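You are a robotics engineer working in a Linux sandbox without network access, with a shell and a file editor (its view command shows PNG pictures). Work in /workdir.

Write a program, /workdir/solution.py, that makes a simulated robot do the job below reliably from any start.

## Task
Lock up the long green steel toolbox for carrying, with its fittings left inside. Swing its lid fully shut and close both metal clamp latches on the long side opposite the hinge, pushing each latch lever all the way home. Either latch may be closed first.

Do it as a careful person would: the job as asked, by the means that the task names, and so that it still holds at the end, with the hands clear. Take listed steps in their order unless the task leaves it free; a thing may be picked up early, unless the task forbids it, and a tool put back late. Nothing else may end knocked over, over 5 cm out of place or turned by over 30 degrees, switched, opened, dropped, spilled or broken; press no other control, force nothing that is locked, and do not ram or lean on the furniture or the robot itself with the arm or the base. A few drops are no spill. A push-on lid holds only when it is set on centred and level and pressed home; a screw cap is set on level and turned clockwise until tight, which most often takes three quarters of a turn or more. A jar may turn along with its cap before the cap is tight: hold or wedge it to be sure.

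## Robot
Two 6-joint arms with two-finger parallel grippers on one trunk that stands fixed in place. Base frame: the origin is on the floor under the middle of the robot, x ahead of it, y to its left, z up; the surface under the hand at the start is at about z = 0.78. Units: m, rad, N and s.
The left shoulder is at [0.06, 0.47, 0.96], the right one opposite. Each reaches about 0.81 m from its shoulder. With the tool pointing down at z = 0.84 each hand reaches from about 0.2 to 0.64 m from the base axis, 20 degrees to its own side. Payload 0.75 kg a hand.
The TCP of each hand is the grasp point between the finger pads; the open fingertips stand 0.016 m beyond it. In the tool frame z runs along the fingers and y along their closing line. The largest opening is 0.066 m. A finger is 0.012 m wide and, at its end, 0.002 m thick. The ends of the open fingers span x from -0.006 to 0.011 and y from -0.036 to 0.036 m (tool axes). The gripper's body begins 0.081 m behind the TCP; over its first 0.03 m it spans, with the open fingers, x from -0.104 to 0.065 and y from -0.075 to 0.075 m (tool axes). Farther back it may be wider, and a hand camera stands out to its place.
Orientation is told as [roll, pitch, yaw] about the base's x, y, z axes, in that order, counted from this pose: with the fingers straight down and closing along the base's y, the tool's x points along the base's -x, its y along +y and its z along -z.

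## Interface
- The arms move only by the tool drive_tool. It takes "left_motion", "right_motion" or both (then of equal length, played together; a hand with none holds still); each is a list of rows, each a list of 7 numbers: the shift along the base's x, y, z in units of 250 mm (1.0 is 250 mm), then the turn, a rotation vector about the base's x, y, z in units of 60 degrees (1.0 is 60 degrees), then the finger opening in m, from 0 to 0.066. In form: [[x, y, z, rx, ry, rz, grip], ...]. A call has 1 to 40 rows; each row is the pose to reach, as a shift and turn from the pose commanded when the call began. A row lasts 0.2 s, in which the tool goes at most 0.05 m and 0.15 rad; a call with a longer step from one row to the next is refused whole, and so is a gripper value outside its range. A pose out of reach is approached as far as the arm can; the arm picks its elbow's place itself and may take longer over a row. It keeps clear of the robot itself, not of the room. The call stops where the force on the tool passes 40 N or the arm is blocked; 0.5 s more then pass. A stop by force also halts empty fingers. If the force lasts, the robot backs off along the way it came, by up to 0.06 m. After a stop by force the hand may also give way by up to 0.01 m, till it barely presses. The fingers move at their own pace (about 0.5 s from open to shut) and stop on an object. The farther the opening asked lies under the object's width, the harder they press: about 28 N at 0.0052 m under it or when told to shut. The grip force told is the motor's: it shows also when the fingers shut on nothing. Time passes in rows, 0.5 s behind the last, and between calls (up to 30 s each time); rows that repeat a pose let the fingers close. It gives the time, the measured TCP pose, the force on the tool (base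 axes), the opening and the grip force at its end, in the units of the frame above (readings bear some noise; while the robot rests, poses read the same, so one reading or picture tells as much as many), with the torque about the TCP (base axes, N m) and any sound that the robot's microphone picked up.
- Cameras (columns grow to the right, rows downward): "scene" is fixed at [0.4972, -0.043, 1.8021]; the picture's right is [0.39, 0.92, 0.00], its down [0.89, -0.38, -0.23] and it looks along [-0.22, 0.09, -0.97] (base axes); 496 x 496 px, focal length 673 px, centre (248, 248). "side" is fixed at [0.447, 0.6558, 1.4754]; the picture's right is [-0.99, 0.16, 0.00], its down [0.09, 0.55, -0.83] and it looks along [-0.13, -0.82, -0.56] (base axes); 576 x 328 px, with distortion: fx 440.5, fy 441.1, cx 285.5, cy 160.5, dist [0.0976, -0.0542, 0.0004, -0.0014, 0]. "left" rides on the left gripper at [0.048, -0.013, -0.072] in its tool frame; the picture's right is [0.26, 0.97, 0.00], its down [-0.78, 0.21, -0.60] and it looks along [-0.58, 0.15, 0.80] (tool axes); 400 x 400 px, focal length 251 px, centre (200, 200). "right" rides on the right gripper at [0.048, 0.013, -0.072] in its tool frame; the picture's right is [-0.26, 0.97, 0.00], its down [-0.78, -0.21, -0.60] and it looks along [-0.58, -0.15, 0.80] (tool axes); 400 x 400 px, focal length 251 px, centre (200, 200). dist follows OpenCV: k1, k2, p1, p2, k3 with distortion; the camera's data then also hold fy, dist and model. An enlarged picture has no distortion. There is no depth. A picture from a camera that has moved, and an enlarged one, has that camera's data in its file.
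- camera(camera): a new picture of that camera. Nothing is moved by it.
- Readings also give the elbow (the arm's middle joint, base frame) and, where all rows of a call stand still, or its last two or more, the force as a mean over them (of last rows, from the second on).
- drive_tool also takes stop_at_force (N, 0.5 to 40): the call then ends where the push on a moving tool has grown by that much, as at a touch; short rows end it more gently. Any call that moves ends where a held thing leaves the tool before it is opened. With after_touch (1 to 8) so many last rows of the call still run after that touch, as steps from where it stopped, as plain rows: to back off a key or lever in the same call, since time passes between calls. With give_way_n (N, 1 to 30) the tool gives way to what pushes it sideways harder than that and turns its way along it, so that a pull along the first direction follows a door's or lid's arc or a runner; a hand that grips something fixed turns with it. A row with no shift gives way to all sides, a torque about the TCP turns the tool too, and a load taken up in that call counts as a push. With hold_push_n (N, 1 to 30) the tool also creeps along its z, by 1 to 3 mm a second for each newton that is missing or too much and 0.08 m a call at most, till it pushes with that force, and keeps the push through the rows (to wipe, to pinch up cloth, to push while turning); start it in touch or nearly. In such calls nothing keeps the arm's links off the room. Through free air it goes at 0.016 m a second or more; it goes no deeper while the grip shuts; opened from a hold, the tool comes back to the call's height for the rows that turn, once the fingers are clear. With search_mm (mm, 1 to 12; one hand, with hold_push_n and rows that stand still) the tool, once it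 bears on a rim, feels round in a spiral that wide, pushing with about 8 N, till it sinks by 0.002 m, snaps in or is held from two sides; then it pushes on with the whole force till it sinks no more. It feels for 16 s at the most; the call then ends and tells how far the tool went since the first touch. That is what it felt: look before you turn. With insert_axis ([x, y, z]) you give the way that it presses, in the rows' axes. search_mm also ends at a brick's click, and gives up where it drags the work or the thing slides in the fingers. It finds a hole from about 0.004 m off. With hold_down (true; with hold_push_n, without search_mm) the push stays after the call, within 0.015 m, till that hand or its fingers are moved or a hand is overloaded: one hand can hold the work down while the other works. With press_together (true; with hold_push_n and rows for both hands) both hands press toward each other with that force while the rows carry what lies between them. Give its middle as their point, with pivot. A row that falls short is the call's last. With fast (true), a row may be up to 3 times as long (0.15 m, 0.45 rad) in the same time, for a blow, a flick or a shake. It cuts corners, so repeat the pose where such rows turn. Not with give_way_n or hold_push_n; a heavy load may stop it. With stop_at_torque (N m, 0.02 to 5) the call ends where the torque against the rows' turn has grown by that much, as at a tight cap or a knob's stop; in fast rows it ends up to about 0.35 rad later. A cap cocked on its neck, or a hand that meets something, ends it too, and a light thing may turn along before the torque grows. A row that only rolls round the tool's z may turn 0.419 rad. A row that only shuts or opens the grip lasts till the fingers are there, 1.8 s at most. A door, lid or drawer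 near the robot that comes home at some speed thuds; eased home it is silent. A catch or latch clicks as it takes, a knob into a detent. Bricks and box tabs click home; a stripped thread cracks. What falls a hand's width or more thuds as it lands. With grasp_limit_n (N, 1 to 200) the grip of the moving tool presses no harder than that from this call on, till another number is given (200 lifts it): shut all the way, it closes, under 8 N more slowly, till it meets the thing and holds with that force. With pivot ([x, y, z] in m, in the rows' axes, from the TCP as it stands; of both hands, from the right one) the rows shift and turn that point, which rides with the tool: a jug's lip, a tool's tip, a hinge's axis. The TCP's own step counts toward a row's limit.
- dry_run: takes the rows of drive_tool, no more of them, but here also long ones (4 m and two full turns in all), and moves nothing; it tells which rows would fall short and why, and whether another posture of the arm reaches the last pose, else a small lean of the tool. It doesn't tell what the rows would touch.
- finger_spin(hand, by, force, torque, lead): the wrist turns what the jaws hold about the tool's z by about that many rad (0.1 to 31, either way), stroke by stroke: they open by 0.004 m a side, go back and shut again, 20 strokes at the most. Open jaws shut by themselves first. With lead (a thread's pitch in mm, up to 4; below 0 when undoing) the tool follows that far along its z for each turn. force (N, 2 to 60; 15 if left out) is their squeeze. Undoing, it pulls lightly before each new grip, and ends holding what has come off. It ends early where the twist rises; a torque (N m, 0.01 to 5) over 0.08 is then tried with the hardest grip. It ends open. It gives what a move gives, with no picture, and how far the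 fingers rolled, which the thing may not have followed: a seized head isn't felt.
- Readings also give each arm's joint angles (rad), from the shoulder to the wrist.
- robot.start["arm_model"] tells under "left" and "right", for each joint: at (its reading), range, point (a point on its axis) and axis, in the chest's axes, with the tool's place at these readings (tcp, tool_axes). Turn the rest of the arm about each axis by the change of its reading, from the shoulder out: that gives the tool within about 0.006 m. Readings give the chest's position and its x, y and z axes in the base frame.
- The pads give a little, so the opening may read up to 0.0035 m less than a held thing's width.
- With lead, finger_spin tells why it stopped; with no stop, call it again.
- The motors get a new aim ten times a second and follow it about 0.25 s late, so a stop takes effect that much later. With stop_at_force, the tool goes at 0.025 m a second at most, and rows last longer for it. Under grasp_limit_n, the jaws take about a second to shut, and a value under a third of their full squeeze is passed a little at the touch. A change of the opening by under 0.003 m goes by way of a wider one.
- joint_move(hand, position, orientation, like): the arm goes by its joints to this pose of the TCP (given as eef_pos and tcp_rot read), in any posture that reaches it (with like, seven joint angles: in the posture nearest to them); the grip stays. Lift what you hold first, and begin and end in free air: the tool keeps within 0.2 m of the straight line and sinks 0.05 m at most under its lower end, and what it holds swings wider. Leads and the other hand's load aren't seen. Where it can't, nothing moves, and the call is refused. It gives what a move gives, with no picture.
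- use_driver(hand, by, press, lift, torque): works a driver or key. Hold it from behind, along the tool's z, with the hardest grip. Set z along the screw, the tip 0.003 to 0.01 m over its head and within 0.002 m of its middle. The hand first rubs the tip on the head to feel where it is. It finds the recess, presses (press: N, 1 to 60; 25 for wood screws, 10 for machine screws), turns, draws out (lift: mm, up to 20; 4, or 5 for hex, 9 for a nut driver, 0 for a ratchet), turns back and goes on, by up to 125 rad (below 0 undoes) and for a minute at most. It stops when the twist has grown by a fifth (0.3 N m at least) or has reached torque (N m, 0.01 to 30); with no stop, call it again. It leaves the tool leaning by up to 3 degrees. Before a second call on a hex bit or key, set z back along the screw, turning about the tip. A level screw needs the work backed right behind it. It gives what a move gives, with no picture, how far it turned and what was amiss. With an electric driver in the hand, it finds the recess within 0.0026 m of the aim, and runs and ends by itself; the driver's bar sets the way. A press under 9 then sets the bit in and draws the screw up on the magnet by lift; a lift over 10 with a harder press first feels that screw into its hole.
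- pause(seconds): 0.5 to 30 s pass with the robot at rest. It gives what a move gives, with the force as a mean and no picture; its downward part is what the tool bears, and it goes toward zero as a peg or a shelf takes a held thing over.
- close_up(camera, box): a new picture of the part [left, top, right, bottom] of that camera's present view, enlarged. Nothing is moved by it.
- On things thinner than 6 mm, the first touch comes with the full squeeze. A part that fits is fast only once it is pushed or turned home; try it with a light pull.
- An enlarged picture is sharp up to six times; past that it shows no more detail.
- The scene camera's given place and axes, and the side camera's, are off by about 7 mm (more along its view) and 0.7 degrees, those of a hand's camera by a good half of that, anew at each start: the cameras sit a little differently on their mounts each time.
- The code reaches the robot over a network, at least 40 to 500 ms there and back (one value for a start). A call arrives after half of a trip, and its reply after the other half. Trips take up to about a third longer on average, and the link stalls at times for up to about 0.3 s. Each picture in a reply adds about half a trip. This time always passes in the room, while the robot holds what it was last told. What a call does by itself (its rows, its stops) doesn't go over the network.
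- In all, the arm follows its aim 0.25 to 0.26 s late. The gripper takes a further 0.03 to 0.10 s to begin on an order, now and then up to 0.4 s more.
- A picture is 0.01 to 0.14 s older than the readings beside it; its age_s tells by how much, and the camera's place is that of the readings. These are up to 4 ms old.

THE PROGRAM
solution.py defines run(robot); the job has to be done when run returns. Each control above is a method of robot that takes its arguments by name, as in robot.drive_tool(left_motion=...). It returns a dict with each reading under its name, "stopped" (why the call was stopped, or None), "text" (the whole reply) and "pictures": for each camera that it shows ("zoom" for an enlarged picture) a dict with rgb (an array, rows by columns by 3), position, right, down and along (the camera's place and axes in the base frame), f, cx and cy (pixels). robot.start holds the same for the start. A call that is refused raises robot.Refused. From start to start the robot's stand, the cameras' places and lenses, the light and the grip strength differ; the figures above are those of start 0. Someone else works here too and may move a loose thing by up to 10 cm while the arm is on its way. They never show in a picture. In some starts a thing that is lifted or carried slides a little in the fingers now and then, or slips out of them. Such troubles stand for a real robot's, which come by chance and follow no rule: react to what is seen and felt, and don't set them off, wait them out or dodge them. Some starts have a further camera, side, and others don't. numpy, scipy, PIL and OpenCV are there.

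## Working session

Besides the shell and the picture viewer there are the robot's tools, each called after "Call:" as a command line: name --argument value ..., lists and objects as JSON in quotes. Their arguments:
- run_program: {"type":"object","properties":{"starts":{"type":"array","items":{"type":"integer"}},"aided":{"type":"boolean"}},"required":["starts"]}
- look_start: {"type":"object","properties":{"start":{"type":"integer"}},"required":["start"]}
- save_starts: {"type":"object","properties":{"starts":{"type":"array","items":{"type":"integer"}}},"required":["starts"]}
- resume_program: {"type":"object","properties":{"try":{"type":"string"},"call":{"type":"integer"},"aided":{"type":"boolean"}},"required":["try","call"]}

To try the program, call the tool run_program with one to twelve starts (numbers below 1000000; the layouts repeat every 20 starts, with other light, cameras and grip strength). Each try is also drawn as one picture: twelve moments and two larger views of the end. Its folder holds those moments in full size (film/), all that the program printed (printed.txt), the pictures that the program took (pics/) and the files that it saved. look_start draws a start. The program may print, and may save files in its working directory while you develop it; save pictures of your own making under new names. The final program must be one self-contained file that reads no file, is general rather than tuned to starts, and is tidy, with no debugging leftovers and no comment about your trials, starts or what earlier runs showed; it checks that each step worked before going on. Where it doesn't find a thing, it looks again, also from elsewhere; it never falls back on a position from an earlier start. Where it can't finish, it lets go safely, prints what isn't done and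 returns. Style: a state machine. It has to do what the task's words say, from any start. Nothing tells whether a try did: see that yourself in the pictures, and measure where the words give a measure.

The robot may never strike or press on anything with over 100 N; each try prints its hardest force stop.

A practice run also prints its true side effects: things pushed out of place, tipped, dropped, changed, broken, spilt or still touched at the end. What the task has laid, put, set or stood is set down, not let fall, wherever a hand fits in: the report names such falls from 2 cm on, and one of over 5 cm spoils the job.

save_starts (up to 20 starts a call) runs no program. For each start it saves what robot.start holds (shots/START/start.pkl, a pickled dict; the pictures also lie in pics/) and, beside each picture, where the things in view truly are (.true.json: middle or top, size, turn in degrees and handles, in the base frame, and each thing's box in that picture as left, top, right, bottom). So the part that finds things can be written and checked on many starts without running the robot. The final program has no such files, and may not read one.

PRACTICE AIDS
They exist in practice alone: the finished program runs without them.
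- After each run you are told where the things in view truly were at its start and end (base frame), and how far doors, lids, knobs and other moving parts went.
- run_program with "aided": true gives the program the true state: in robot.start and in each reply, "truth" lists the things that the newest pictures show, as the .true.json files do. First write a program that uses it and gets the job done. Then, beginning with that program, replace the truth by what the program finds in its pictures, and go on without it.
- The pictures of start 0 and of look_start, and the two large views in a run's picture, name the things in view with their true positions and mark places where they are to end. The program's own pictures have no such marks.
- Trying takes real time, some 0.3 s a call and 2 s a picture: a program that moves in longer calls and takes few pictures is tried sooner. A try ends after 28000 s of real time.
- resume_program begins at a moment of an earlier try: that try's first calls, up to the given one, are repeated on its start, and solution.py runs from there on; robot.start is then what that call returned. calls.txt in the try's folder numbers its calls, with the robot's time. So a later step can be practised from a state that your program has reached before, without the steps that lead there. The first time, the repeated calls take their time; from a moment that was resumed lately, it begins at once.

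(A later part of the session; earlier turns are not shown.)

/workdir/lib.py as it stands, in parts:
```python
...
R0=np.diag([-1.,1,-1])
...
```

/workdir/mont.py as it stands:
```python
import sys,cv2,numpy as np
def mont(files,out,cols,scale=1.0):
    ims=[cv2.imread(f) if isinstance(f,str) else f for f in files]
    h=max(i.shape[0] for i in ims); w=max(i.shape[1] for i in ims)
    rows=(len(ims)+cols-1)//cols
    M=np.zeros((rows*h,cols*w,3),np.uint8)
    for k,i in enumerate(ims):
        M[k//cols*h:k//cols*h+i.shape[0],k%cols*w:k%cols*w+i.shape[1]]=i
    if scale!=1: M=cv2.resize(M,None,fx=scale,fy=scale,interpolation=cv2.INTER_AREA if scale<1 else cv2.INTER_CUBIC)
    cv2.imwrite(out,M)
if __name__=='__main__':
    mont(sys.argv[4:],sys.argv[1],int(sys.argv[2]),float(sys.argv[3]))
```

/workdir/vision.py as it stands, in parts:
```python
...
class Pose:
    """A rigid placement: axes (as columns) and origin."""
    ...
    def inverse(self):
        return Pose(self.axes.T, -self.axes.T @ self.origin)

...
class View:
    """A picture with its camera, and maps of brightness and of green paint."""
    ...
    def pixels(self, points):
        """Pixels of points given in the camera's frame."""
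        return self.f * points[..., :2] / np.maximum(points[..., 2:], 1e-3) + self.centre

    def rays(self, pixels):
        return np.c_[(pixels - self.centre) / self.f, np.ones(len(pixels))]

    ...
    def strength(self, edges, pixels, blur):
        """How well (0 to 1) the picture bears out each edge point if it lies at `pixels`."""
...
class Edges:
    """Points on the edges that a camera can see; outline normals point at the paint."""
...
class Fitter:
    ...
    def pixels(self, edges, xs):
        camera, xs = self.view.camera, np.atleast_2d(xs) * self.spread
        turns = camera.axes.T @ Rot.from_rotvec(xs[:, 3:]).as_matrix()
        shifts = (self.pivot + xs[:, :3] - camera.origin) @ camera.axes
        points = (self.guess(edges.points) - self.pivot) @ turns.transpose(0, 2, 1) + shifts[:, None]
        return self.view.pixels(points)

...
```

```bash
cd /workdir && cat vision.py && cat vt.py && cat kin.py && ls runs runs/008_start4
```

```text
from dataclasses import dataclass, field

import cv2
import numpy as np
from scipy.spatial.transform import Rotation as Rot

EX, EY, EZ = np.eye(3)

# ---------------------------------------------------------------------------
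# The toolbox. Its frame: origin in the middle of its foot, x from the latches
# to the hinge, y along it, z up. Angles are in degrees, 0 is shut.
# ---------------------------------------------------------------------------
BENCH_Z = 0.78
HALF_X, HALF_Y, RIM_Z = 0.071, 0.187, 0.112
HINGE = np.array([0.072, 0.0, RIM_Z])
LID_PROFILE = [(0.001, 0.001), (0.143, 0.001), (0.143, 0.026),
               (0.110, 0.058), (0.034, 0.058), (0.001, 0.026)]
LID_OPEN = 115.0
LATCH_Y = {"left": 0.085, "right": -0.075}
LEVER_LENGTH, LEVER_WIDTH, LEVER_OPEN = 0.038, 0.024, 110.0
PAINT, METAL = 1, 2


def on_lid(angle, out, up, y=0.0):
    """The point of the lid `out` from its hinge and `up` from its rim."""
    s, c = np.sin(np.radians(angle)), np.cos(np.radians(angle))
    return HINGE + [up * s - out * c, y, out * s + up * c]


def on_lever(side, angle, along, off=0.0):
    """The point `along` a latch lever from its pin and `off` its outer face."""
    s, c = np.sin(np.radians(angle)), np.cos(np.radians(angle))
    return np.array([-0.077 - along * s - off * c, LATCH_Y[side], 0.096 + along * c - off * s])


def prism(section, half, stuff, name, open_face=None):
    """Faces and edges of a cross-section drawn out along y to both sides."""
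    a, b = np.array(section) - half * EY, np.array(section) + half * EY
    faces, edges = [a, b], []
    for i in range(len(a)):
        j = (i + 1) % len(a)
        if i != open_face:
            faces.append(np.array([a[i], a[j], b[j], b[i]]))
        edges += [(a[i], a[j]), (b[i], b[j]), (a[i], b[i])]
    return [(f, stuff) for f in faces], [(p, q, name) for p, q in edges]


def toolbox_shape(lid, levers):
    """Faces and edges of the toolbox; `levers` gives the angle of each one drawn."""
    body = [(-HALF_X, 0, RIM_Z), (HALF_X, 0, RIM_Z), (HALF_X, 0, 0), (-HALF_X, 0, 0)]
    parts = [prism(body, HALF_Y, PAINT, "body", 0),
             prism([on_lid(lid, *p) for p in LID_PROFILE], HALF_Y, PAINT, "lid", 0)]
    for side, y in LATCH_Y.items():
        keeper = [(0.143, 0.009), (0.151, 0.009), (0.151, 0.016), (0.143, 0.016)]
        plate = [(-0.071, y, 0.088), (-0.074, y, 0.088), (-0.074, y, 0.104), (-0.071, y, 0.104)]
        parts.append(prism([on_lid(lid, *p, y) for p in keeper], 0.006, METAL, "keeper"))
        parts.append(prism(plate, 0.014, METAL, "plate"))
    for side, angle in levers.items():
        bar = [(0, -0.002), (LEVER_LENGTH, -0.002), (LEVER_LENGTH, 0.002), (0, 0.002)]
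        parts.append(prism([on_lever(side, angle, *p) for p in bar], LEVER_WIDTH / 2, METAL, side))
    return [f for faces, _ in parts for f in faces], [e for _, edges in parts for e in edges]


def first_hit(faces, origin, rays):
    """For each ray: at what multiple of it the first face lies, and that face's stuff."""
    reach, stuff = np.full(len(rays), np.inf), np.zeros(len(rays), int)
    for corners, face_stuff in faces:
        sides = np.roll(corners, -1, axis=0) - corners
        normal = np.cross(sides[0], sides[1])
        inward = np.cross(normal, sides)
        t = (corners[0] - origin) @ normal / (rays @ normal + 1e-18)
        inside = ((origin + t[:, None] * rays) @ inward.T >= (corners * inward).sum(1)).all(1)
        nearer = inside & (t > 0) & (t < reach)
        reach[nearer], stuff[nearer] = t[nearer], face_stuff
    return reach, stuff


@dataclass
class Pose:
    """A rigid placement: axes (as columns) and origin."""
    axes: np.ndarray
    origin: np.ndarray

    def __call__(self, points):
        return np.asarray(points) @ self.axes.T + self.origin

    def __matmul__(self, other):
        return Pose(self.axes @ other.axes, self(other.origin))

    @property
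    def inverse(self):
        return Pose(self.axes.T, -self.axes.T @ self.origin)

    @property
    def yaw(self):
        return np.arctan2(-self.axes[0, 1], self.axes[1, 1])


def on_bench(x, y, yaw):
    return Pose(Rot.from_rotvec(yaw * EZ).as_matrix(), np.array([x, y, BENCH_Z]))


# ---------------------------------------------------------------------------
# Pictures, and the fit of the toolbox's edges to them
# ---------------------------------------------------------------------------
BLURS = (6.0, 3.0, 1.2)
CHANCE = 0.25       # edge strength that speaks neither for nor against a fit


class View:
    """A picture with its camera, and maps of brightness and of green paint."""

    def __init__(self, picture, hidden=()):
        rgb = picture["rgb"]
        self.f, self.centre = picture["f"], np.array([picture["cx"], picture["cy"]]) - 0.5
        if picture.get("dist") is not None:
            ideal = np.array([[self.f, 0, self.centre[0]], [0, self.f, self.centre[1]], [0, 0, 1]])
            lens = ideal.copy()
            lens[1, 1] = picture.get("fy", self.f)
            rgb = cv2.undistort(rgb, lens, np.array(picture["dist"], float), None, ideal)
        axes = np.array([picture["right"], picture["down"], picture["along"]], float).T
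        self.camera = Pose(Rot.from_matrix(axes).as_matrix(), np.array(picture["position"], float))
        self.rgb = rgb
        self.size = np.array(rgb.shape[1::-1])
        self.logs = np.log(cv2.GaussianBlur(rgb.astype(np.float32), (0, 0), 0.7) + 10)
        r, g, b = np.moveaxis(self.logs, 2, 0)
        self.green = np.minimum(g - 0.6 * r - 0.4 * b, 2 * (g - b))
        self.free = np.ones(rgb.shape[:2], np.uint8)
        for outline in hidden:
            cv2.fillPoly(self.free, [np.int32(outline)], 0)
        self.free = cv2.erode(self.free, np.ones((7, 7)), borderValue=0)
        maps = np.dstack([(r + g) / 2, np.clip(self.green, 0.05, 0.35)])
        self.slopes = {blur: self._slopes(maps, blur) for blur in BLURS}

    def _slopes(self, maps, blur):
        """Gradients, scaled so that a step in a map reads as its height."""
        free = self.free[..., None].astype(np.float32)
        smooth = cv2.GaussianBlur(maps * free, (0, 0), blur)
        smooth /= cv2.GaussianBlur(free, (0, 0), blur)[..., None] + 1e-4
        dy, dx = np.gradient(smooth, axis=(0, 1))
        return 2.5 * blur * np.dstack([dx, dy])

    def pixels(self, points):
        """Pixels of points given in the camera's frame."""
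        return self.f * points[..., :2] / np.maximum(points[..., 2:], 1e-3) + self.centre

    def rays(self, pixels):
        return np.c_[(pixels - self.centre) / self.f, np.ones(len(pixels))]

    def look_up(self, table, pixels):
        """Values of a map at pixels, and which of these pixels are in plain view."""
        u, v = np.moveaxis(np.clip(np.rint(pixels), 0, self.size - 1).astype(int), -1, 0)
        return table[v, u], self.free[v, u] > 0

    def strength(self, edges, pixels, blur):
        """How well (0 to 1) the picture bears out each edge point if it lies at `pixels`."""
        slopes, free = self.look_up(self.slopes[blur], pixels)
        nx, ny = edges.normals.T
        light, paint = (slopes[..., k] * nx + slopes[..., k + 2] * ny for k in (0, 1))
        light_along, paint_along = (slopes[..., k] * ny - slopes[..., k + 2] * nx for k in (0, 1))
        light = np.maximum(np.abs(light) - np.abs(light_along), 0)
        outline = np.maximum(paint - np.abs(paint_along), 0)
        step = np.where(edges.outline, 3 * outline, light + np.abs(paint))
        return np.where(free, step / (step + 0.15), CHANCE), free


@dataclass
class Edges:
    """Points on the edges that a camera can see; outline normals point at the paint."""
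    points: np.ndarray
    normals: np.ndarray
    outline: np.ndarray
    parts: np.ndarray
    weights: np.ndarray


def visible_edges(view, shape, pose, margin=0):
    """Edge points of `shape`, evenly spread over the picture and a margin round it."""
    faces, lines = shape
    to_camera = view.camera.inverse @ pose
    found = []
    for p, q, part in lines:
        count = int(np.linalg.norm(q - p) / 0.001) + 3
        points = np.linspace(p, q, count)
        seen = to_camera(points)
        pixels = view.pixels(seen)
        steps = np.gradient(pixels, axis=0)
        lengths = np.linalg.norm(steps, axis=1) + 1e-9
        spacing = 6 if part in ("body", "lid") else 2
        keep = np.diff(np.floor(np.cumsum(lengths) / spacing + 0.5), prepend=0) > 0
        keep &= (seen[:, 2] > 0.02) & (pixels > -margin).all(1) & (pixels < view.size + margin).all(1)
        keep[[0, -1]] = False
        normals = steps[:, ::-1] * [1, -1] / lengths[:, None]
        found.append((points[keep], pixels[keep], normals[keep], np.full(keep.sum(), part)))
    points, pixels, normals, parts = (np.concatenate(column) for column in zip(*found))
    eye, back = to_camera.inverse.origin, to_camera.axes
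    reach, _ = first_hit(faces, eye, points - eye)
    ahead, behind = (first_hit(faces, eye, view.rays(pixels + k * normals) @ back)[1] for k in (1.5, -1.5))
    metal = ~np.isin(parts, ("body", "lid"))
    keep = (reach > 0.998) & np.where(metal, (ahead == METAL) != (behind == METAL),
                                      (ahead != METAL) & (behind != METAL) & (ahead + behind > 0))
    outline = ~metal & (ahead != behind)
    normals[behind > ahead] *= -1
    weights = np.where(outline, 1.5, 1.0)
    return Edges(points[keep], normals[keep], outline[keep], parts[keep], weights[keep])


@dataclass
class Fit:
    pose: Pose
    score: float        # summed evidence beyond chance
    support: float      # share of the edge points in view that lie on an edge of the picture


class Fitter:
    """Seeks the toolbox's pose near a guess; `spread` is the guess's standard error
    along and about the base's axes, the turns being about `pivot`."""

    def __init__(self, view, shape, guess, pivot, spread):
        self.view, self.shape, self.guess = view, shape, guess
        self.pivot, self.spread = np.asarray(pivot), np.asarray(spread)
        self.random = np.random.default_rng(0)

    def pose(self, x):
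        turn = Rot.from_rotvec(x[3:] * self.spread[3:]).as_matrix()
        return Pose(turn, self.pivot - turn @ self.pivot + x[:3] * self.spread[:3]) @ self.guess

    def pixels(self, edges, xs):
        camera, xs = self.view.camera, np.atleast_2d(xs) * self.spread
        turns = camera.axes.T @ Rot.from_rotvec(xs[:, 3:]).as_matrix()
        shifts = (self.pivot + xs[:, :3] - camera.origin) @ camera.axes
        points = (self.guess(edges.points) - self.pivot) @ turns.transpose(0, 2, 1) + shifts[:, None]
        return self.view.pixels(points)

    def scores(self, edges, xs, blur):
        evidence = [(self.view.strength(edges, self.pixels(edges, some), blur)[0] - CHANCE) @ edges.weights
                    for some in np.array_split(xs, len(xs) // 200 + 1)]
        return np.concatenate(evidence) - 0.5 * (xs ** 2).sum(1)

    def candidates(self, count):
        """Distinct likely poses, from a swarm that climbs ever sharper edge maps."""
        edges = visible_edges(self.view, self.shape, self.guess, margin=60)
        xs = 1.2 * self.random.standard_normal((3000, 6))
        xs[0] = 0
        scores = self.scores(edges, xs, BLURS[0])
        xs = xs[np.argsort(-scores)[:40]]
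        for blur, step in [(BLURS[0], 0.35)] * 3 + [(BLURS[0], 0.2)] * 2 + [(BLURS[1], 0.15)] * 3:
            tries = xs[:, None] + step * self.random.standard_normal((len(xs), 20, 6))
            tries[:, 0] = xs
            scores = self.scores(edges, tries.reshape(-1, 6), blur).reshape(len(xs), -1)
            xs, scores = tries[np.arange(len(xs)), scores.argmax(1)], scores.max(1)
        chosen = []
        for x in xs[np.argsort(-scores)]:
            if all(np.linalg.norm(x - other) > 0.7 for other in chosen):
                chosen.append(x)
        return chosen[:count]

    def snap(self, x):
        """Draws the edges onto the strongest steps near them, by robust least squares."""
        for reach in (12, 8, 5, 3):
            edges = visible_edges(self.view, self.shape, self.pose(x))
            if len(edges.points) < 20:
                return Fit(self.pose(x), 0.0, 0.0)
            offsets = np.arange(-reach, reach + 1.0)
            for _ in range(2):
                start = self.pixels(edges, x)[0]
                strength, free = self.view.strength(edges, start + offsets[:, None, None] * edges.normals, BLURS[2])
                liking = (strength * free * np.exp(-0.3 * (offsets[:, None] / reach) ** 2)) ** 8 + 1e-12
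                near = liking * (np.abs(offsets[:, None] - offsets[liking.argmax(0)]) < 2)
                wanted = offsets @ near / near.sum(0)
                trust = edges.weights * np.clip((strength * free).max(0) - CHANCE, 0, None) * free[reach]
                across = ((self.pixels(edges, x + 0.01 * np.eye(6)) - start) * edges.normals).sum(2).T / 0.01
                move = np.zeros(6)
                for _ in range(5):
                    w = trust / (1 + ((across @ move - wanted) / (0.35 * reach)) ** 2) ** 2 / 4
                    move = np.linalg.solve(across.T * w @ across + np.eye(6), across.T * w @ wanted - x)
                x = x + move
        pixels = self.pixels(edges, x)[0] + np.arange(-1, 2)[:, None, None] * edges.normals
        strength, free = self.view.strength(edges, pixels, BLURS[2])
        strength, weights = strength.max(0), edges.weights * free[1]
        support = (strength > 0.4) @ weights / max(weights.sum(), 60)
        return Fit(self.pose(x), (strength - CHANCE) @ weights - 0.5 * x @ x, support)

    def best(self):
        return max((self.snap(x) for x in self.candidates(5)), key=lambda fit: fit.score)
from vision import *
import pickle,time,json,glob
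from mont import mont
np.set_printoptions(suppress=True,linewidth=170,precision=3)
def overlay(view,shape,pose,k=2,gamma=.7):
    im=cv2.resize(((view.rgb[:,:,::-1]/255.)**gamma*255).astype(np.uint8),None,fx=k,fy=k,interpolation=cv2.INTER_CUBIC)
    e=visible_edges(view,shape,pose);px=view.pixels((view.camera.inverse@pose)(e.points))
    s,free=view.strength(e,px,1.2)
    for p,o,f in zip(px,e.outline,free):
        if f: cv2.circle(im,tuple(int(round(v)) for v in (p+.5)*k-.5),1,(0,0,255) if o else (255,0,255),-1)
    return im
def truth_pose(T):
    b=T['hip-roof toolbox'];ax=T['green toolbox lid']['axis']
    return on_bench(*b['centre'][:2],np.arctan2(-ax[0],ax[1]))
import pickle,numpy as np
from scipy.spatial.transform import Rotation as Rot
from scipy.optimize import least_squares
AM=pickle.load(open('/workdir/shots/0/start.pkl','rb'))['arm_model']
def fk(h,q,full=False):
    m=AM[h]; R=np.eye(3); t=np.zeros(3); pts=[]
    for i in range(7):
        a=np.array(m['axis'][i]); p=np.array(m['point'][i])
        pts.append(R@p+t+[0,0,.96])
        if not a.any(): continue
        r=Rot.from_rotvec(a/np.linalg.norm(a)*(q[i]-m['at'][i])).as_matrix()
        t=t+R@(p-r@p); R=R@r
    P=R@np.array(m['tcp'])+t+[0,0,.96]; A=R@np.array(m['tool_axes']).T
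    return (P,A,pts) if full else (P,A)
def ik(h,P,A,q0=None):
    m=AM[h]; idx=[0,1,3,4,5,6]
    q0=np.array(m['at'] if q0 is None else q0,float)
    lo=np.array([m['range'][i][0] for i in idx]);hi=np.array([m['range'][i][1] for i in idx])
    def f(x):
        q=q0.copy();q[idx]=x;p,a=fk(h,q)
        return np.r_[p-P,0.2*Rot.from_matrix(a@A.T).as_rotvec(),1e-4*(x-q0[idx])]
    r=least_squares(f,np.clip(q0[idx],lo+1e-4,hi-1e-4),bounds=(lo,hi))
    q=q0.copy();q[idx]=r.x
    return q,np.linalg.norm(r.fun[:6])
def frame(z,y):
    z=np.array(z,float);z/=np.linalg.norm(z);y=np.array(y,float);y=y-z*(y@z);y/=np.linalg.norm(y)
    return np.c_[np.cross(y,z),y,z]
if __name__=='__main__':
    for h in AM:
        p,a,pts=fk(h,AM[h]['at'],True); print(p,a,np.round(pts,3))
        print([np.linalg.norm(pts[i+1]-pts[i]) for i in range(6)],np.linalg.norm(p-pts[5]))
runs:
002_start1
003_start3
004_start2
005_start3
006_start3
007_start3
008_start4
008_start5
008_start6

runs/008_start4:
calls.txt
film
film.png
log.pkl
pics
printed.txt
solution.py
```

```bash
cd /workdir && cat > t2.py <<'EOF'
from vt import *
import sys
s=sys.argv[1]
log=pickle.load(open(f'runs/008_start{s}/log.pkl','rb'))
ims=[]
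for e in log:
    if e['cam'] in('left','right'):
        im=e['pic']['rgb'][:,:,::-1].copy()
        cv2.putText(im,e['tag']+' '+e['cam'],(5,20),0,.6,(0,255,255),2)
        ims.append(im)
mont(ims,'v/a.png',6,.8)
print(len(ims))
print(json.dumps(log[3]['truth'],indent=0)[:2500].replace('\n',' '))
EOF
python3 t2.py 4
```

```text
24
{ "green toolbox lid": { "name": "green toolbox lid", "centre": [ 0.586, -0.05, 0.942 ], "handles": [ [ 0.599, -0.05, 1.015 ] ], "moves": "turns", "axis": [ 0.0, 1.0, 0.0 ], "pivot": [ 0.522, -0.05, 0.892 ], "now": 115.0, "shut_open": [ 0.0, 115.0 ] }, "front green toolbox latch": { "name": "front green toolbox latch", "centre": [ 0.356, -0.125, 0.87 ], "handles": [ [ 0.341, -0.125, 0.862 ] ], "moves": "turns", "axis": [ 0.0, -1.0, 0.0 ], "pivot": [ 0.373, -0.125, 0.876 ], "now": 110.0, "shut_open": [ 0.0, 110.0 ] }, "rear green toolbox latch": { "name": "rear green toolbox latch", "centre": [ 0.356, 0.035, 0.87 ], "handles": [ [ 0.341, 0.035, 0.862 ] ], "moves": "turns", "axis": [ 0.0, -1.0, 0.0 ], "pivot": [ 0.373, 0.035, 0.876 ], "now": 110.0, "shut_open": [ 0.0, 110.0 ] }, "compression nut": { "name": "compression nut", "centre": [ 0.429, -0.14, 0.792 ], "size": [ 0.032, 0.028, 0.016 ], "yaw": 19.0, "tilt": 0, "foot_top_z": [ 0.784, 0.8 ] }, "hip-roof toolbox": { "name": "hip-roof toolbox", "centre": [ 0.45, -0.05, 0.836 ], "size": [ 0.142, 0.374, 0.112 ], "yaw": 0.0, "tilt": 0, "foot_top_z": [ 0.78, 0.892 ] }, "thread tape spool": { "name": "thread tape spool", "centre": [ 0.431, 0.025, 0.791 ], "size": [ 0.052, 0.049, 0.015 ], "yaw": -1.0, "tilt": 0, "foot_top_z": [ 0.784, 0.799 ] }, "toilet flapper": { "name": "toilet flapper", "centre": [ 0.45, 0.09, 0.799 ], "size": [ 0.072, 0.072, 0.03 ], "yaw": -1.0, "tilt": 0, "foot_top_z": [ 0.784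, 0.814 ] }, "inner red case latch": { "name": "inner red case latch", "centre": [ 0.642, 0.325, 0.864 ], "handles": [ [ 0.639, 0.325, 0.881 ] ], "moves": "turns", "axis": [ 0.02, -1.0, 0.0 ], "pivot": [ 0.642, 0.325, 0.846 ], "now": 0.0, "shut_open": [ 0.0, 110.0 ] }, "bit case latch": { "name": "bit case latch", "centre": [ 0.592, -0.511, 0.825 ], "handles": [ [ 0.588, -0.512, 0.818 ] ], "moves": "turns", "axis": [ -0.11, 0.99, 0.0 ], "pivot": [ 0.592, -0.511, 0.834 ], "now": -0.0, "shut_open": [ 0.0, 100.0 ] }, "bit case lid": { "name": "bit case lid", "centre": [ 0.714, -0.497, 0.835 ], "handles": [ [ 0.603, -0.56, 0.834 ] ], "moves": "turns", "axis": [ -0.11, 0.99, 0.0 ], "pivot": [ 0.832, -0.484, 0.828 ], "now": -0.0, "shut_open": [ 0.0, 100.0 ] }, "grinding point": { "name": "grinding point", "centre": [ 0.774, -0.472, 0.813 ], "size": [ 0.01, 0.059, 0.01 ], "yaw": -84.0, "tilt": 0, "foot_top_z": [ 0.808, 0.818 ] }, "wooden bit case": { "name": "wooden bit case", "centre": [ 0.71, -0.498, 0.804 ], "size": [ 0.2
```

View /workdir/v/a.png

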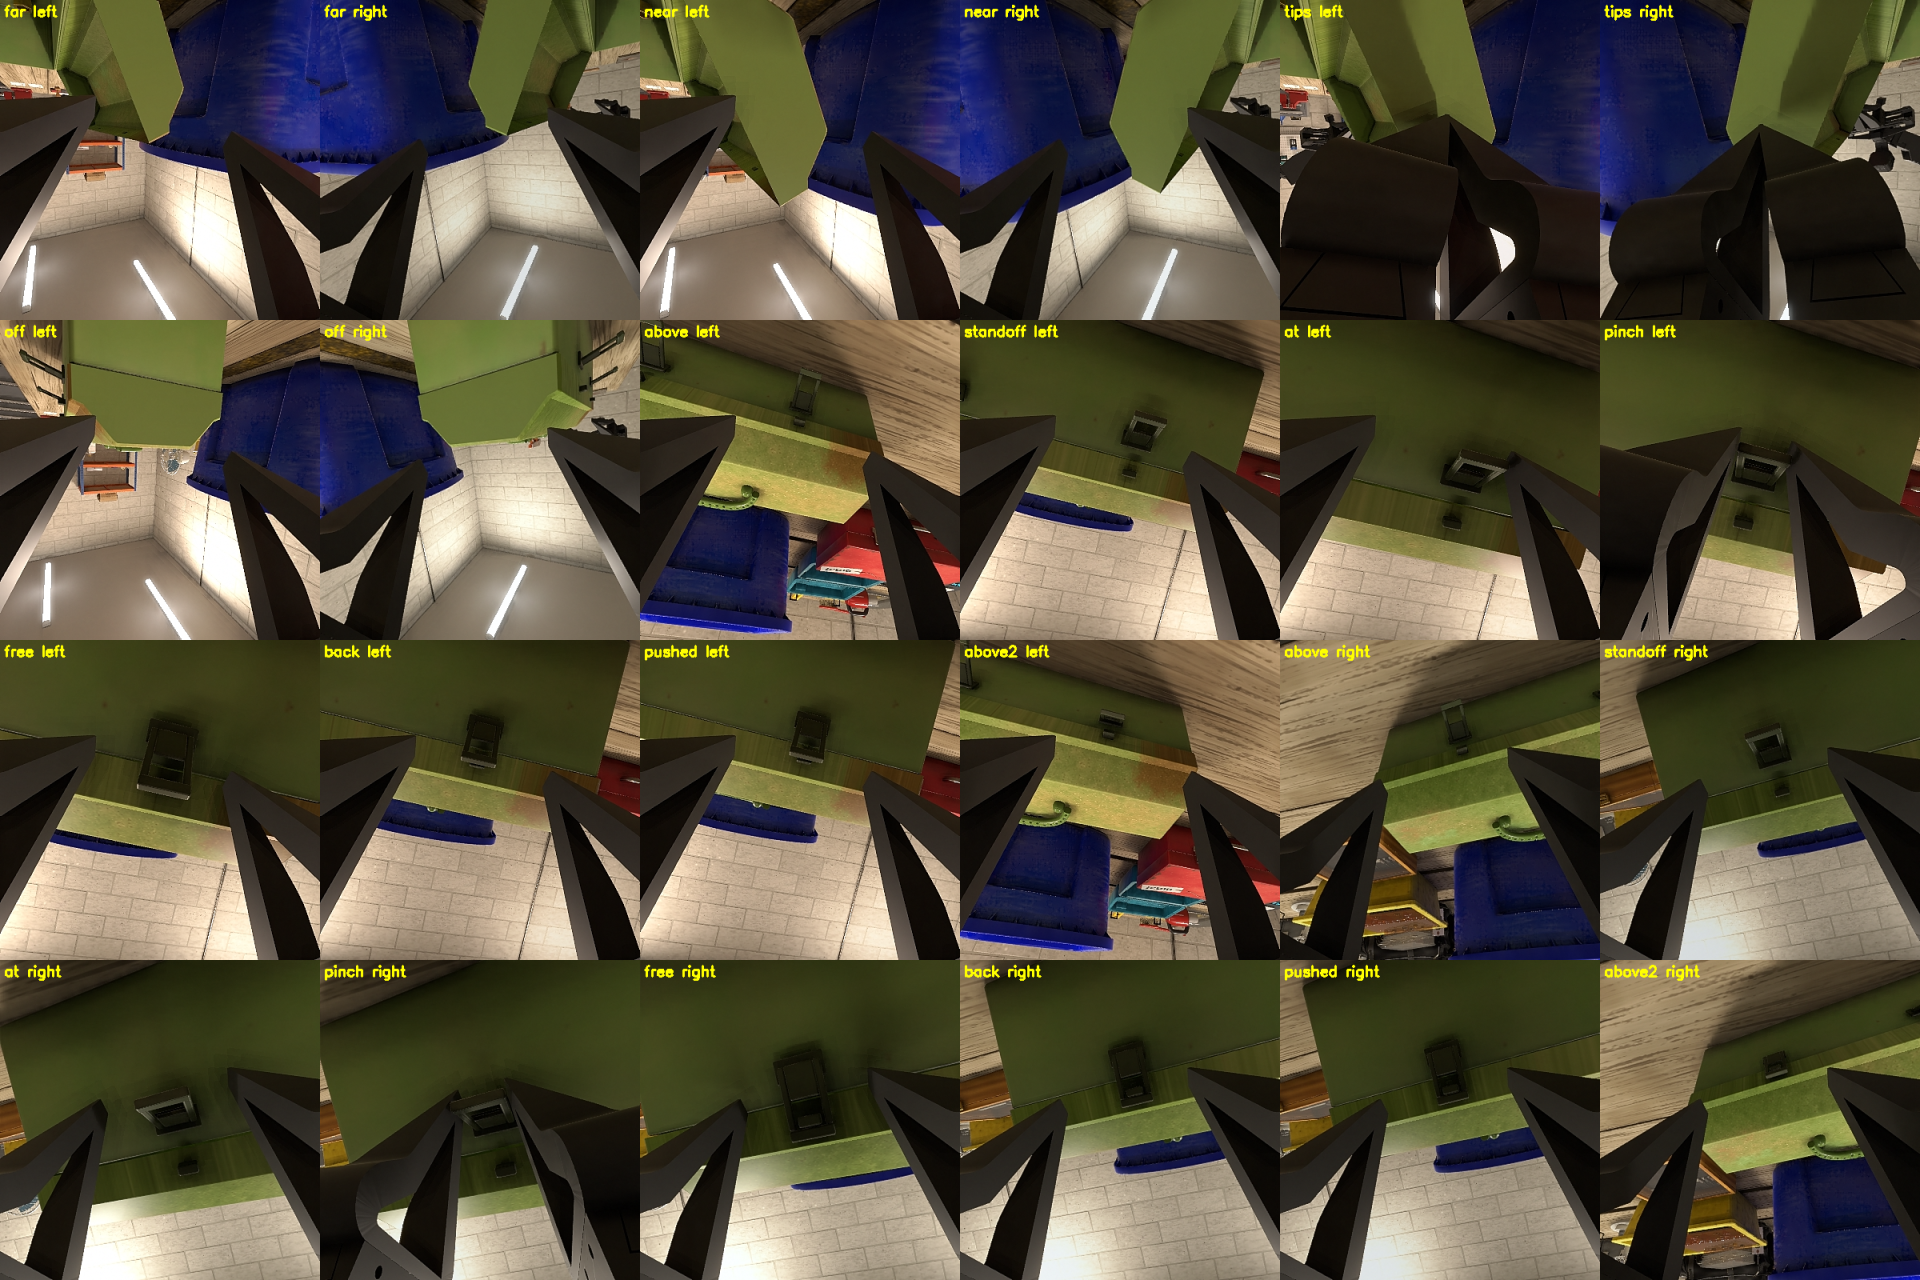

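```bash
cd /workdir && cat > t3.py <<'EOF'
from vt import *
ims=[]
for s in range(20):
    st=pickle.load(open(f'shots/{s}/start.pkl','rb'))
    for c in('left','right'):
        im=st['pictures'][c]['rgb'][:,:,::-1]
        if c=='right': im=im[:,::-1]
        ims.append(((im[70:260,40:360]/255.)**.7*255).astype(np.uint8))
mont(ims,'v/a.png',6,1)
EOF
python3 t3.py
```

```text
(no output)
```

View /workdir/v/a.png

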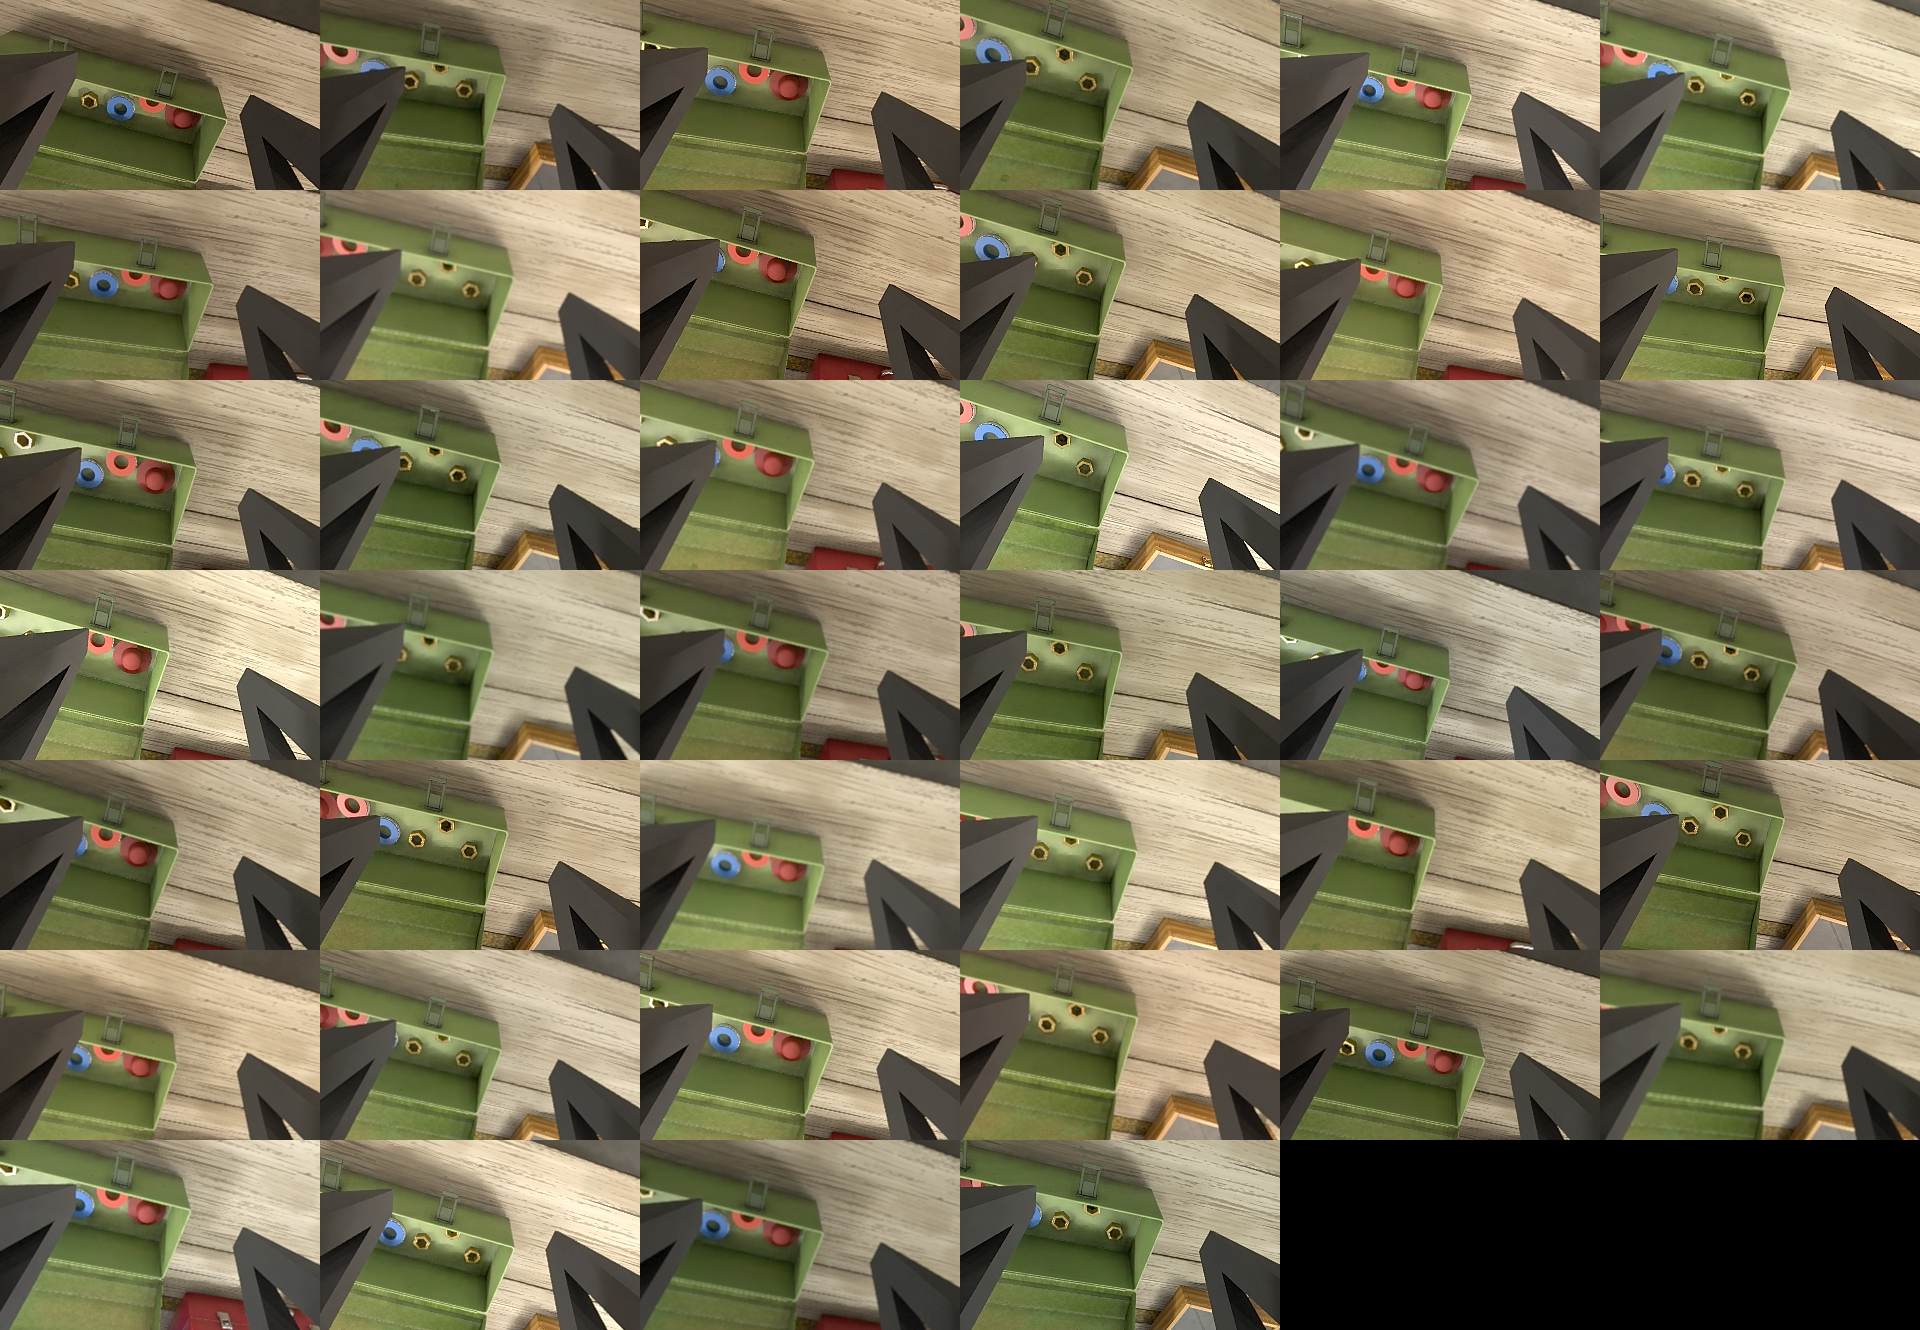

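```bash
cd /workdir && cat > t3.py <<'EOF'
from vt import *
from lib import R0
log=pickle.load(open(f'runs/008_start4/log.pkl','rb'))
e=[e for e in log if e['tag']=='off' and e['cam']=='left'][0]
e2=[e for e in log if e['tag']=='above' and e['cam']=='left'][0]
ims=[]
for x in(e,e2):
    im=((x['pic']['rgb'][:,:,::-1]/255.)**.6*255).astype(np.uint8)
    im=cv2.resize(im,None,fx=2.4,fy=2.4,interpolation=cv2.INTER_CUBIC)
    for k in range(0,400,20):
        cv2.line(im,(int(k*2.4),0),(int(k*2.4),960),(0,255,255) if k%100==0 else (120,120,0),1)
        cv2.line(im,(0,int(k*2.4)),(960,int(k*2.4)),(0,255,255) if k%100==0 else (120,120,0),1)
    ims.append(im)
mont(ims,'v/a.png',2,1)
for s in range(0,20,4):
    st=pickle.load(open(f'shots/{s}/start.pkl','rb'))
    for c in('left','right'):
        p=st['pictures'][c];A=Rot.from_euler('xyz',st[c+'_tcp_rot']).as_matrix()@R0
        print(s,c,(p['position']-np.array(st[c+'_eef_pos']))@A*1000,np.array(p['right'])@A,np.array(p['along'])@A,p['f'],p['cx'],p.get('dist'))
EOF
python3 t3.py
```

```text
0 left [ 48.162 -11.703 -72.493] [0.254 0.967 0.003] [-0.578  0.15   0.803] 251.1 200.0 None
0 right [ 48.163  12.902 -72.606] [-0.257  0.966  0.   ] [-0.576 -0.154  0.803] 251.1 200.0 None
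4 left [ 48.58  -14.323 -72.839] [0.256 0.967 0.   ] [-0.578  0.153  0.801] 251.1 200.0 None
4 right [ 47.966  12.041 -72.72 ] [-0.257  0.967 -0.001] [-0.579 -0.153  0.801] 251.1 200.0 None
8 left [ 48.437 -11.781 -72.631] [0.254 0.967 0.002] [-0.576  0.15   0.804] 251.1 200.0 None
8 right [ 48.737  13.386 -72.953] [-0.259  0.966  0.001] [-0.575 -0.156  0.803] 251.1 200.0 None
12 left [ 47.063 -12.083 -72.742] [ 0.255  0.967 -0.001] [-0.575  0.153  0.803] 251.1 200.0 None
12 right [ 48.201  13.592 -73.149] [-0.255  0.967 -0.   ] [-0.575 -0.152  0.804] 251.1 200.0 None
16 left [ 48.228 -12.025 -72.618] [0.257 0.966 0.001] [-0.576  0.152  0.803] 251.1 200.0 None
16 right [ 48.41   13.145 -72.784] [-0.255  0.967  0.002] [-0.576 -0.153  0.803] 251.1 200.0 None
```

View /workdir/v/a.png

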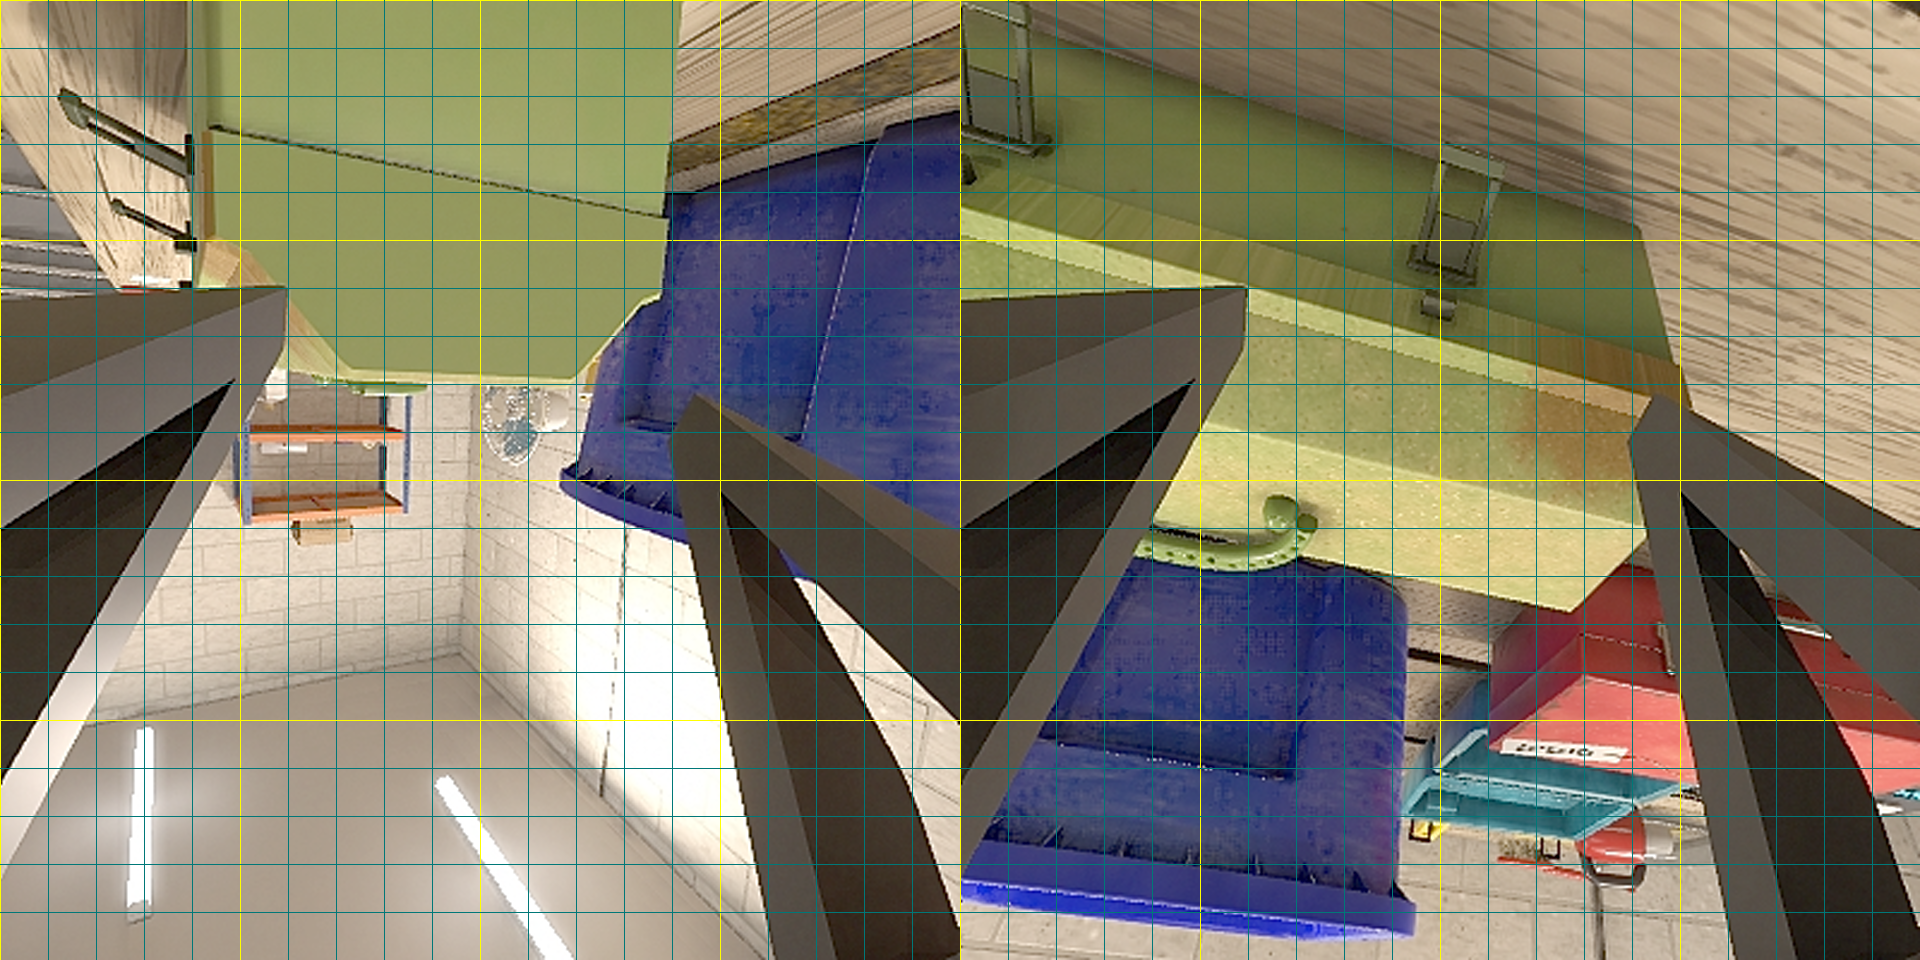

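```bash
cd /workdir && cat > t3.py <<'EOF'
from vt import *
from lib import R0
from scipy.optimize import least_squares
log=pickle.load(open(f'runs/008_start4/log.pkl','rb'))
e=[e for e in log if e['tag']=='above' and e['cam']=='left'][0]
v=View(e['pic']);tool=Pose(e['pose'][1],e['pose'][0]);M=tool.inverse@v.camera
print(M.origin,M.axes)
px=np.array([(119,119),(118,145),(289,164),(279,184)])-.5
P=lambda b:np.array([(.011,-.033,.016),(b,-.033,.016),(.011,.033,.016),(b,.033,.016)])
f=lambda x:(v.pixels(Pose(M.axes,M.origin+x[:3]).inverse(P(x[3])))-px).ravel()
r=least_squares(f,[0,0,0,0.001]);print(r.x*1000,r.fun)
o=M.origin+r.x[:3]
def back(p,n,q):
    d=M.axes@v.rays(np.array([p])-.5)[0];n=np.array(n);return o+d*((np.array(q)-o)@n)/(d@n)
for p,s in(((0,360),-1),((322,400),1),((59,252.5),-1),((300.5,292),1)): print('inner',back(p,(0,1,0),(0,s*.033,0))*1000)
for sl in(0,.1,.2,.3):
  print(sl,[back(p,(1,0,sl),(.011,0,.016))*1000 for p in((0,125),(400,222))])
EOF
python3 t3.py
```

```text
[ 0.048 -0.015 -0.073] [[ 0.256 -0.774 -0.579]
 [ 0.967  0.205  0.153]
 [ 0.    -0.599  0.801]]
[-0.37   1.927  1.062  1.122] [ 0.18   1.282 -0.64   0.465  0.72  -1.188 -0.265 -0.769]
inner [ -4.037 -33.    -54.792]
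inner [-15.178  33.    -52.786]
inner [ -2.576 -33.    -33.327]
inner [ -9.309  33.    -28.135]
0 [array([ 11.   , -58.521,  -6.394]), array([11.   , 64.978, -9.633])]
0.1 [array([ 13.723, -55.172, -11.23 ]), array([ 14.084,  58.433, -14.839])]
0.2 [array([ 17.946, -49.98 , -18.73 ]), array([ 18.74 ,  48.551, -22.698])]
0.3 [array([ 25.38 , -40.839, -31.932]), array([ 26.58 ,  31.909, -35.934])]
```

```bash
cd /workdir && cat >> t3.py <<'EOF'
def plane(p,q,m):
    a,b=(M.axes@v.rays(np.array([k])-.5)[0] for k in(p,q));n=np.cross(a,b);n/=np.linalg.norm(n);S=np.array([1,m,1]);return n*S,n@o
for nm,l,r_ in(('up',((119,119),(0,125)),((289,164),(400,222))),('low',((118,145),(0,360)),((279,184),(322,400)))):
    n1,d1=plane(*l,-1);n2,d2=plane(*r_,1)
    for z in(.016,0,-.015,-.03,-.055):
        print(nm,np.linalg.solve([n1,n2,(0,0,1)],[d1,d2,z])*1000)
EOF
python3 t3.py | tail -10
```

```text
up [ 7.852 44.364 16.   ]
up [11.3  50.72  0.  ]
up [ 14.532  56.679 -15.   ]
up [ 17.765  62.639 -30.   ]
up [ 23.153  72.571 -55.   ]
low [ 1.697 32.659 16.   ]
low [-5.371 34.889  0.   ]
low [-11.997  36.979 -15.   ]
low [-18.623  39.069 -30.   ]
low [-29.667  42.553 -55.   ]
```

```bash
cd /workdir && cat > t4.py <<'EOF'
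from vt import *
from lib import R0
FINGER=np.array([(0.0155, 0.053, -0.016), (0.011, 0.034, 0.016), (0.001, 0.033, 0.016), (-0.012, 0.037, -0.015)])
def finger_edges(view,mount,F):
    pts=[];nrm=[]
    for s in(1,-1):
        c=F*[1,s,1]
        for p,q in zip(c,c[1:]):
            pts.append(np.linspace(p,q,22)[1:-1]);d=np.subtract(*view.pixels(mount.inverse([q,p])))
            nrm.append(np.tile(d[::-1]*[1,-1]/np.linalg.norm(d),(20,1)))
    pts=np.concatenate(pts);n=len(pts)
    return Edges(pts,np.concatenate(nrm),np.zeros(n,bool),None,np.ones(n))
def calib(view,mount,F=FINGER):
    e=finger_edges(view,mount,F);grid=np.mgrid[-6:7,-6:7,-6:7].reshape(3,-1).T;sh=np.zeros(3)
    for blur,step in((3.,.0015),(1.2,.0004),(1.2,.0001)):
        c=sh+step*grid
        s=view.strength(e,view.pixels(mount.inverse(e.points-c[:,None])),blur)[0].mean(1)
        sh=c[s.argmax()]
    return sh,s.max(),e
if __name__=='__main__':
  ims=[];res=[]
  for s in range(20):
    st=pickle.load(open(f'shots/{s}/start.pkl','rb'))
    for c in('left','right'):
        v=View(st['pictures'][c]);tool=Pose(Rot.from_euler('xyz',st[c+'_tcp_rot']).as_matrix()@R0,np.array(st[c+'_eef_pos']));M=tool.inverse@v.camera
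        t=time.time();sh,sc,e=calib(v,M);res.append(np.r_[sh*1000*[1,1 if c=='left' else -1,1],sc])
        im=cv2.resize(((v.rgb[:,:,::-1]/255.)**.7*255).astype(np.uint8),None,fx=2,fy=2,interpolation=cv2.INTER_CUBIC)
        for p in v.pixels(M.inverse(e.points-sh)): cv2.circle(im,tuple(int(round(x)) for x in (p+.5)*2-.5),1,(0,0,255),-1)
        if c=='right': im=im[:,::-1]
        ims.append(im[180:540,80:720])
  res=np.array(res);print(res,res.mean(0),res.std(0),time.time()-t)
  mont(ims[:12],'v/a.png',3,1)
EOF
python3 t4.py
```

```text
[[ -0.4    -1.5     0.8     0.766]
 [  8.9    -2.2    -8.      0.715]
 [  0.1     2.     -0.2     0.733]
 [  2.8     3.2     0.7     0.702]
 [  4.1    -3.6   -11.3     0.752]
 [  9.2    -2.2    -4.3     0.752]
 [ -0.7    -0.3     0.      0.744]
 [  2.1    -1.6     0.4     0.767]
 [ -0.6     0.9    -0.5     0.746]
 [  8.      0.5    -4.1     0.753]
 [  6.9    -2.4    -1.5     0.768]
 [  5.6     1.5    -7.6     0.776]
 [  5.6    -3.1     2.2     0.741]
 [  7.7    -0.1    -4.5     0.758]
 [  4.9     0.7    -0.9     0.741]
 [  2.1    -2.4    -2.2     0.806]
 [  3.4    -2.3     1.7     0.742]
 [  1.6     2.4     2.6     0.736]
 [  5.3    -3.6    -5.8     0.785]
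 [  0.1    -2.3     1.3     0.75 ]
 [  2.9    -2.7    -3.      0.733]
 [  4.2     2.7     0.4     0.765]
 [  7.5    -2.9     5.3     0.474]
 [  5.7     5.4    -2.2     0.727]
 [  4.8    -2.1    -5.2     0.767]
 [  1.      5.5     5.3     0.714]
 [  4.9     1.7    -5.9     0.755]
 [ -0.8    -1.7     5.1     0.776]
 [ -2.1     2.7     6.9     0.725]
 [  1.4    -1.2     0.3     0.739]
 [  4.9    -1.6    -1.6     0.717]
 [  8.4     0.1    -1.      0.781]
 [  0.2     0.      2.5     0.754]
 [ -5.      1.2     5.7     0.728]
 [  3.1     3.6     1.1     0.744]
 [  0.2    -2.7     1.1     0.759]
 [ -3.8     1.2    -5.5     0.711]
 [  1.7     2.6    -6.      0.732]
 [  2.9     3.4     4.9     0.728]
 [ -1.8     0.4     0.9     0.761]] [ 2.925 -0.02  -0.803  0.741] [3.479 2.457 4.123 0.048] 0.24788117408752441
```

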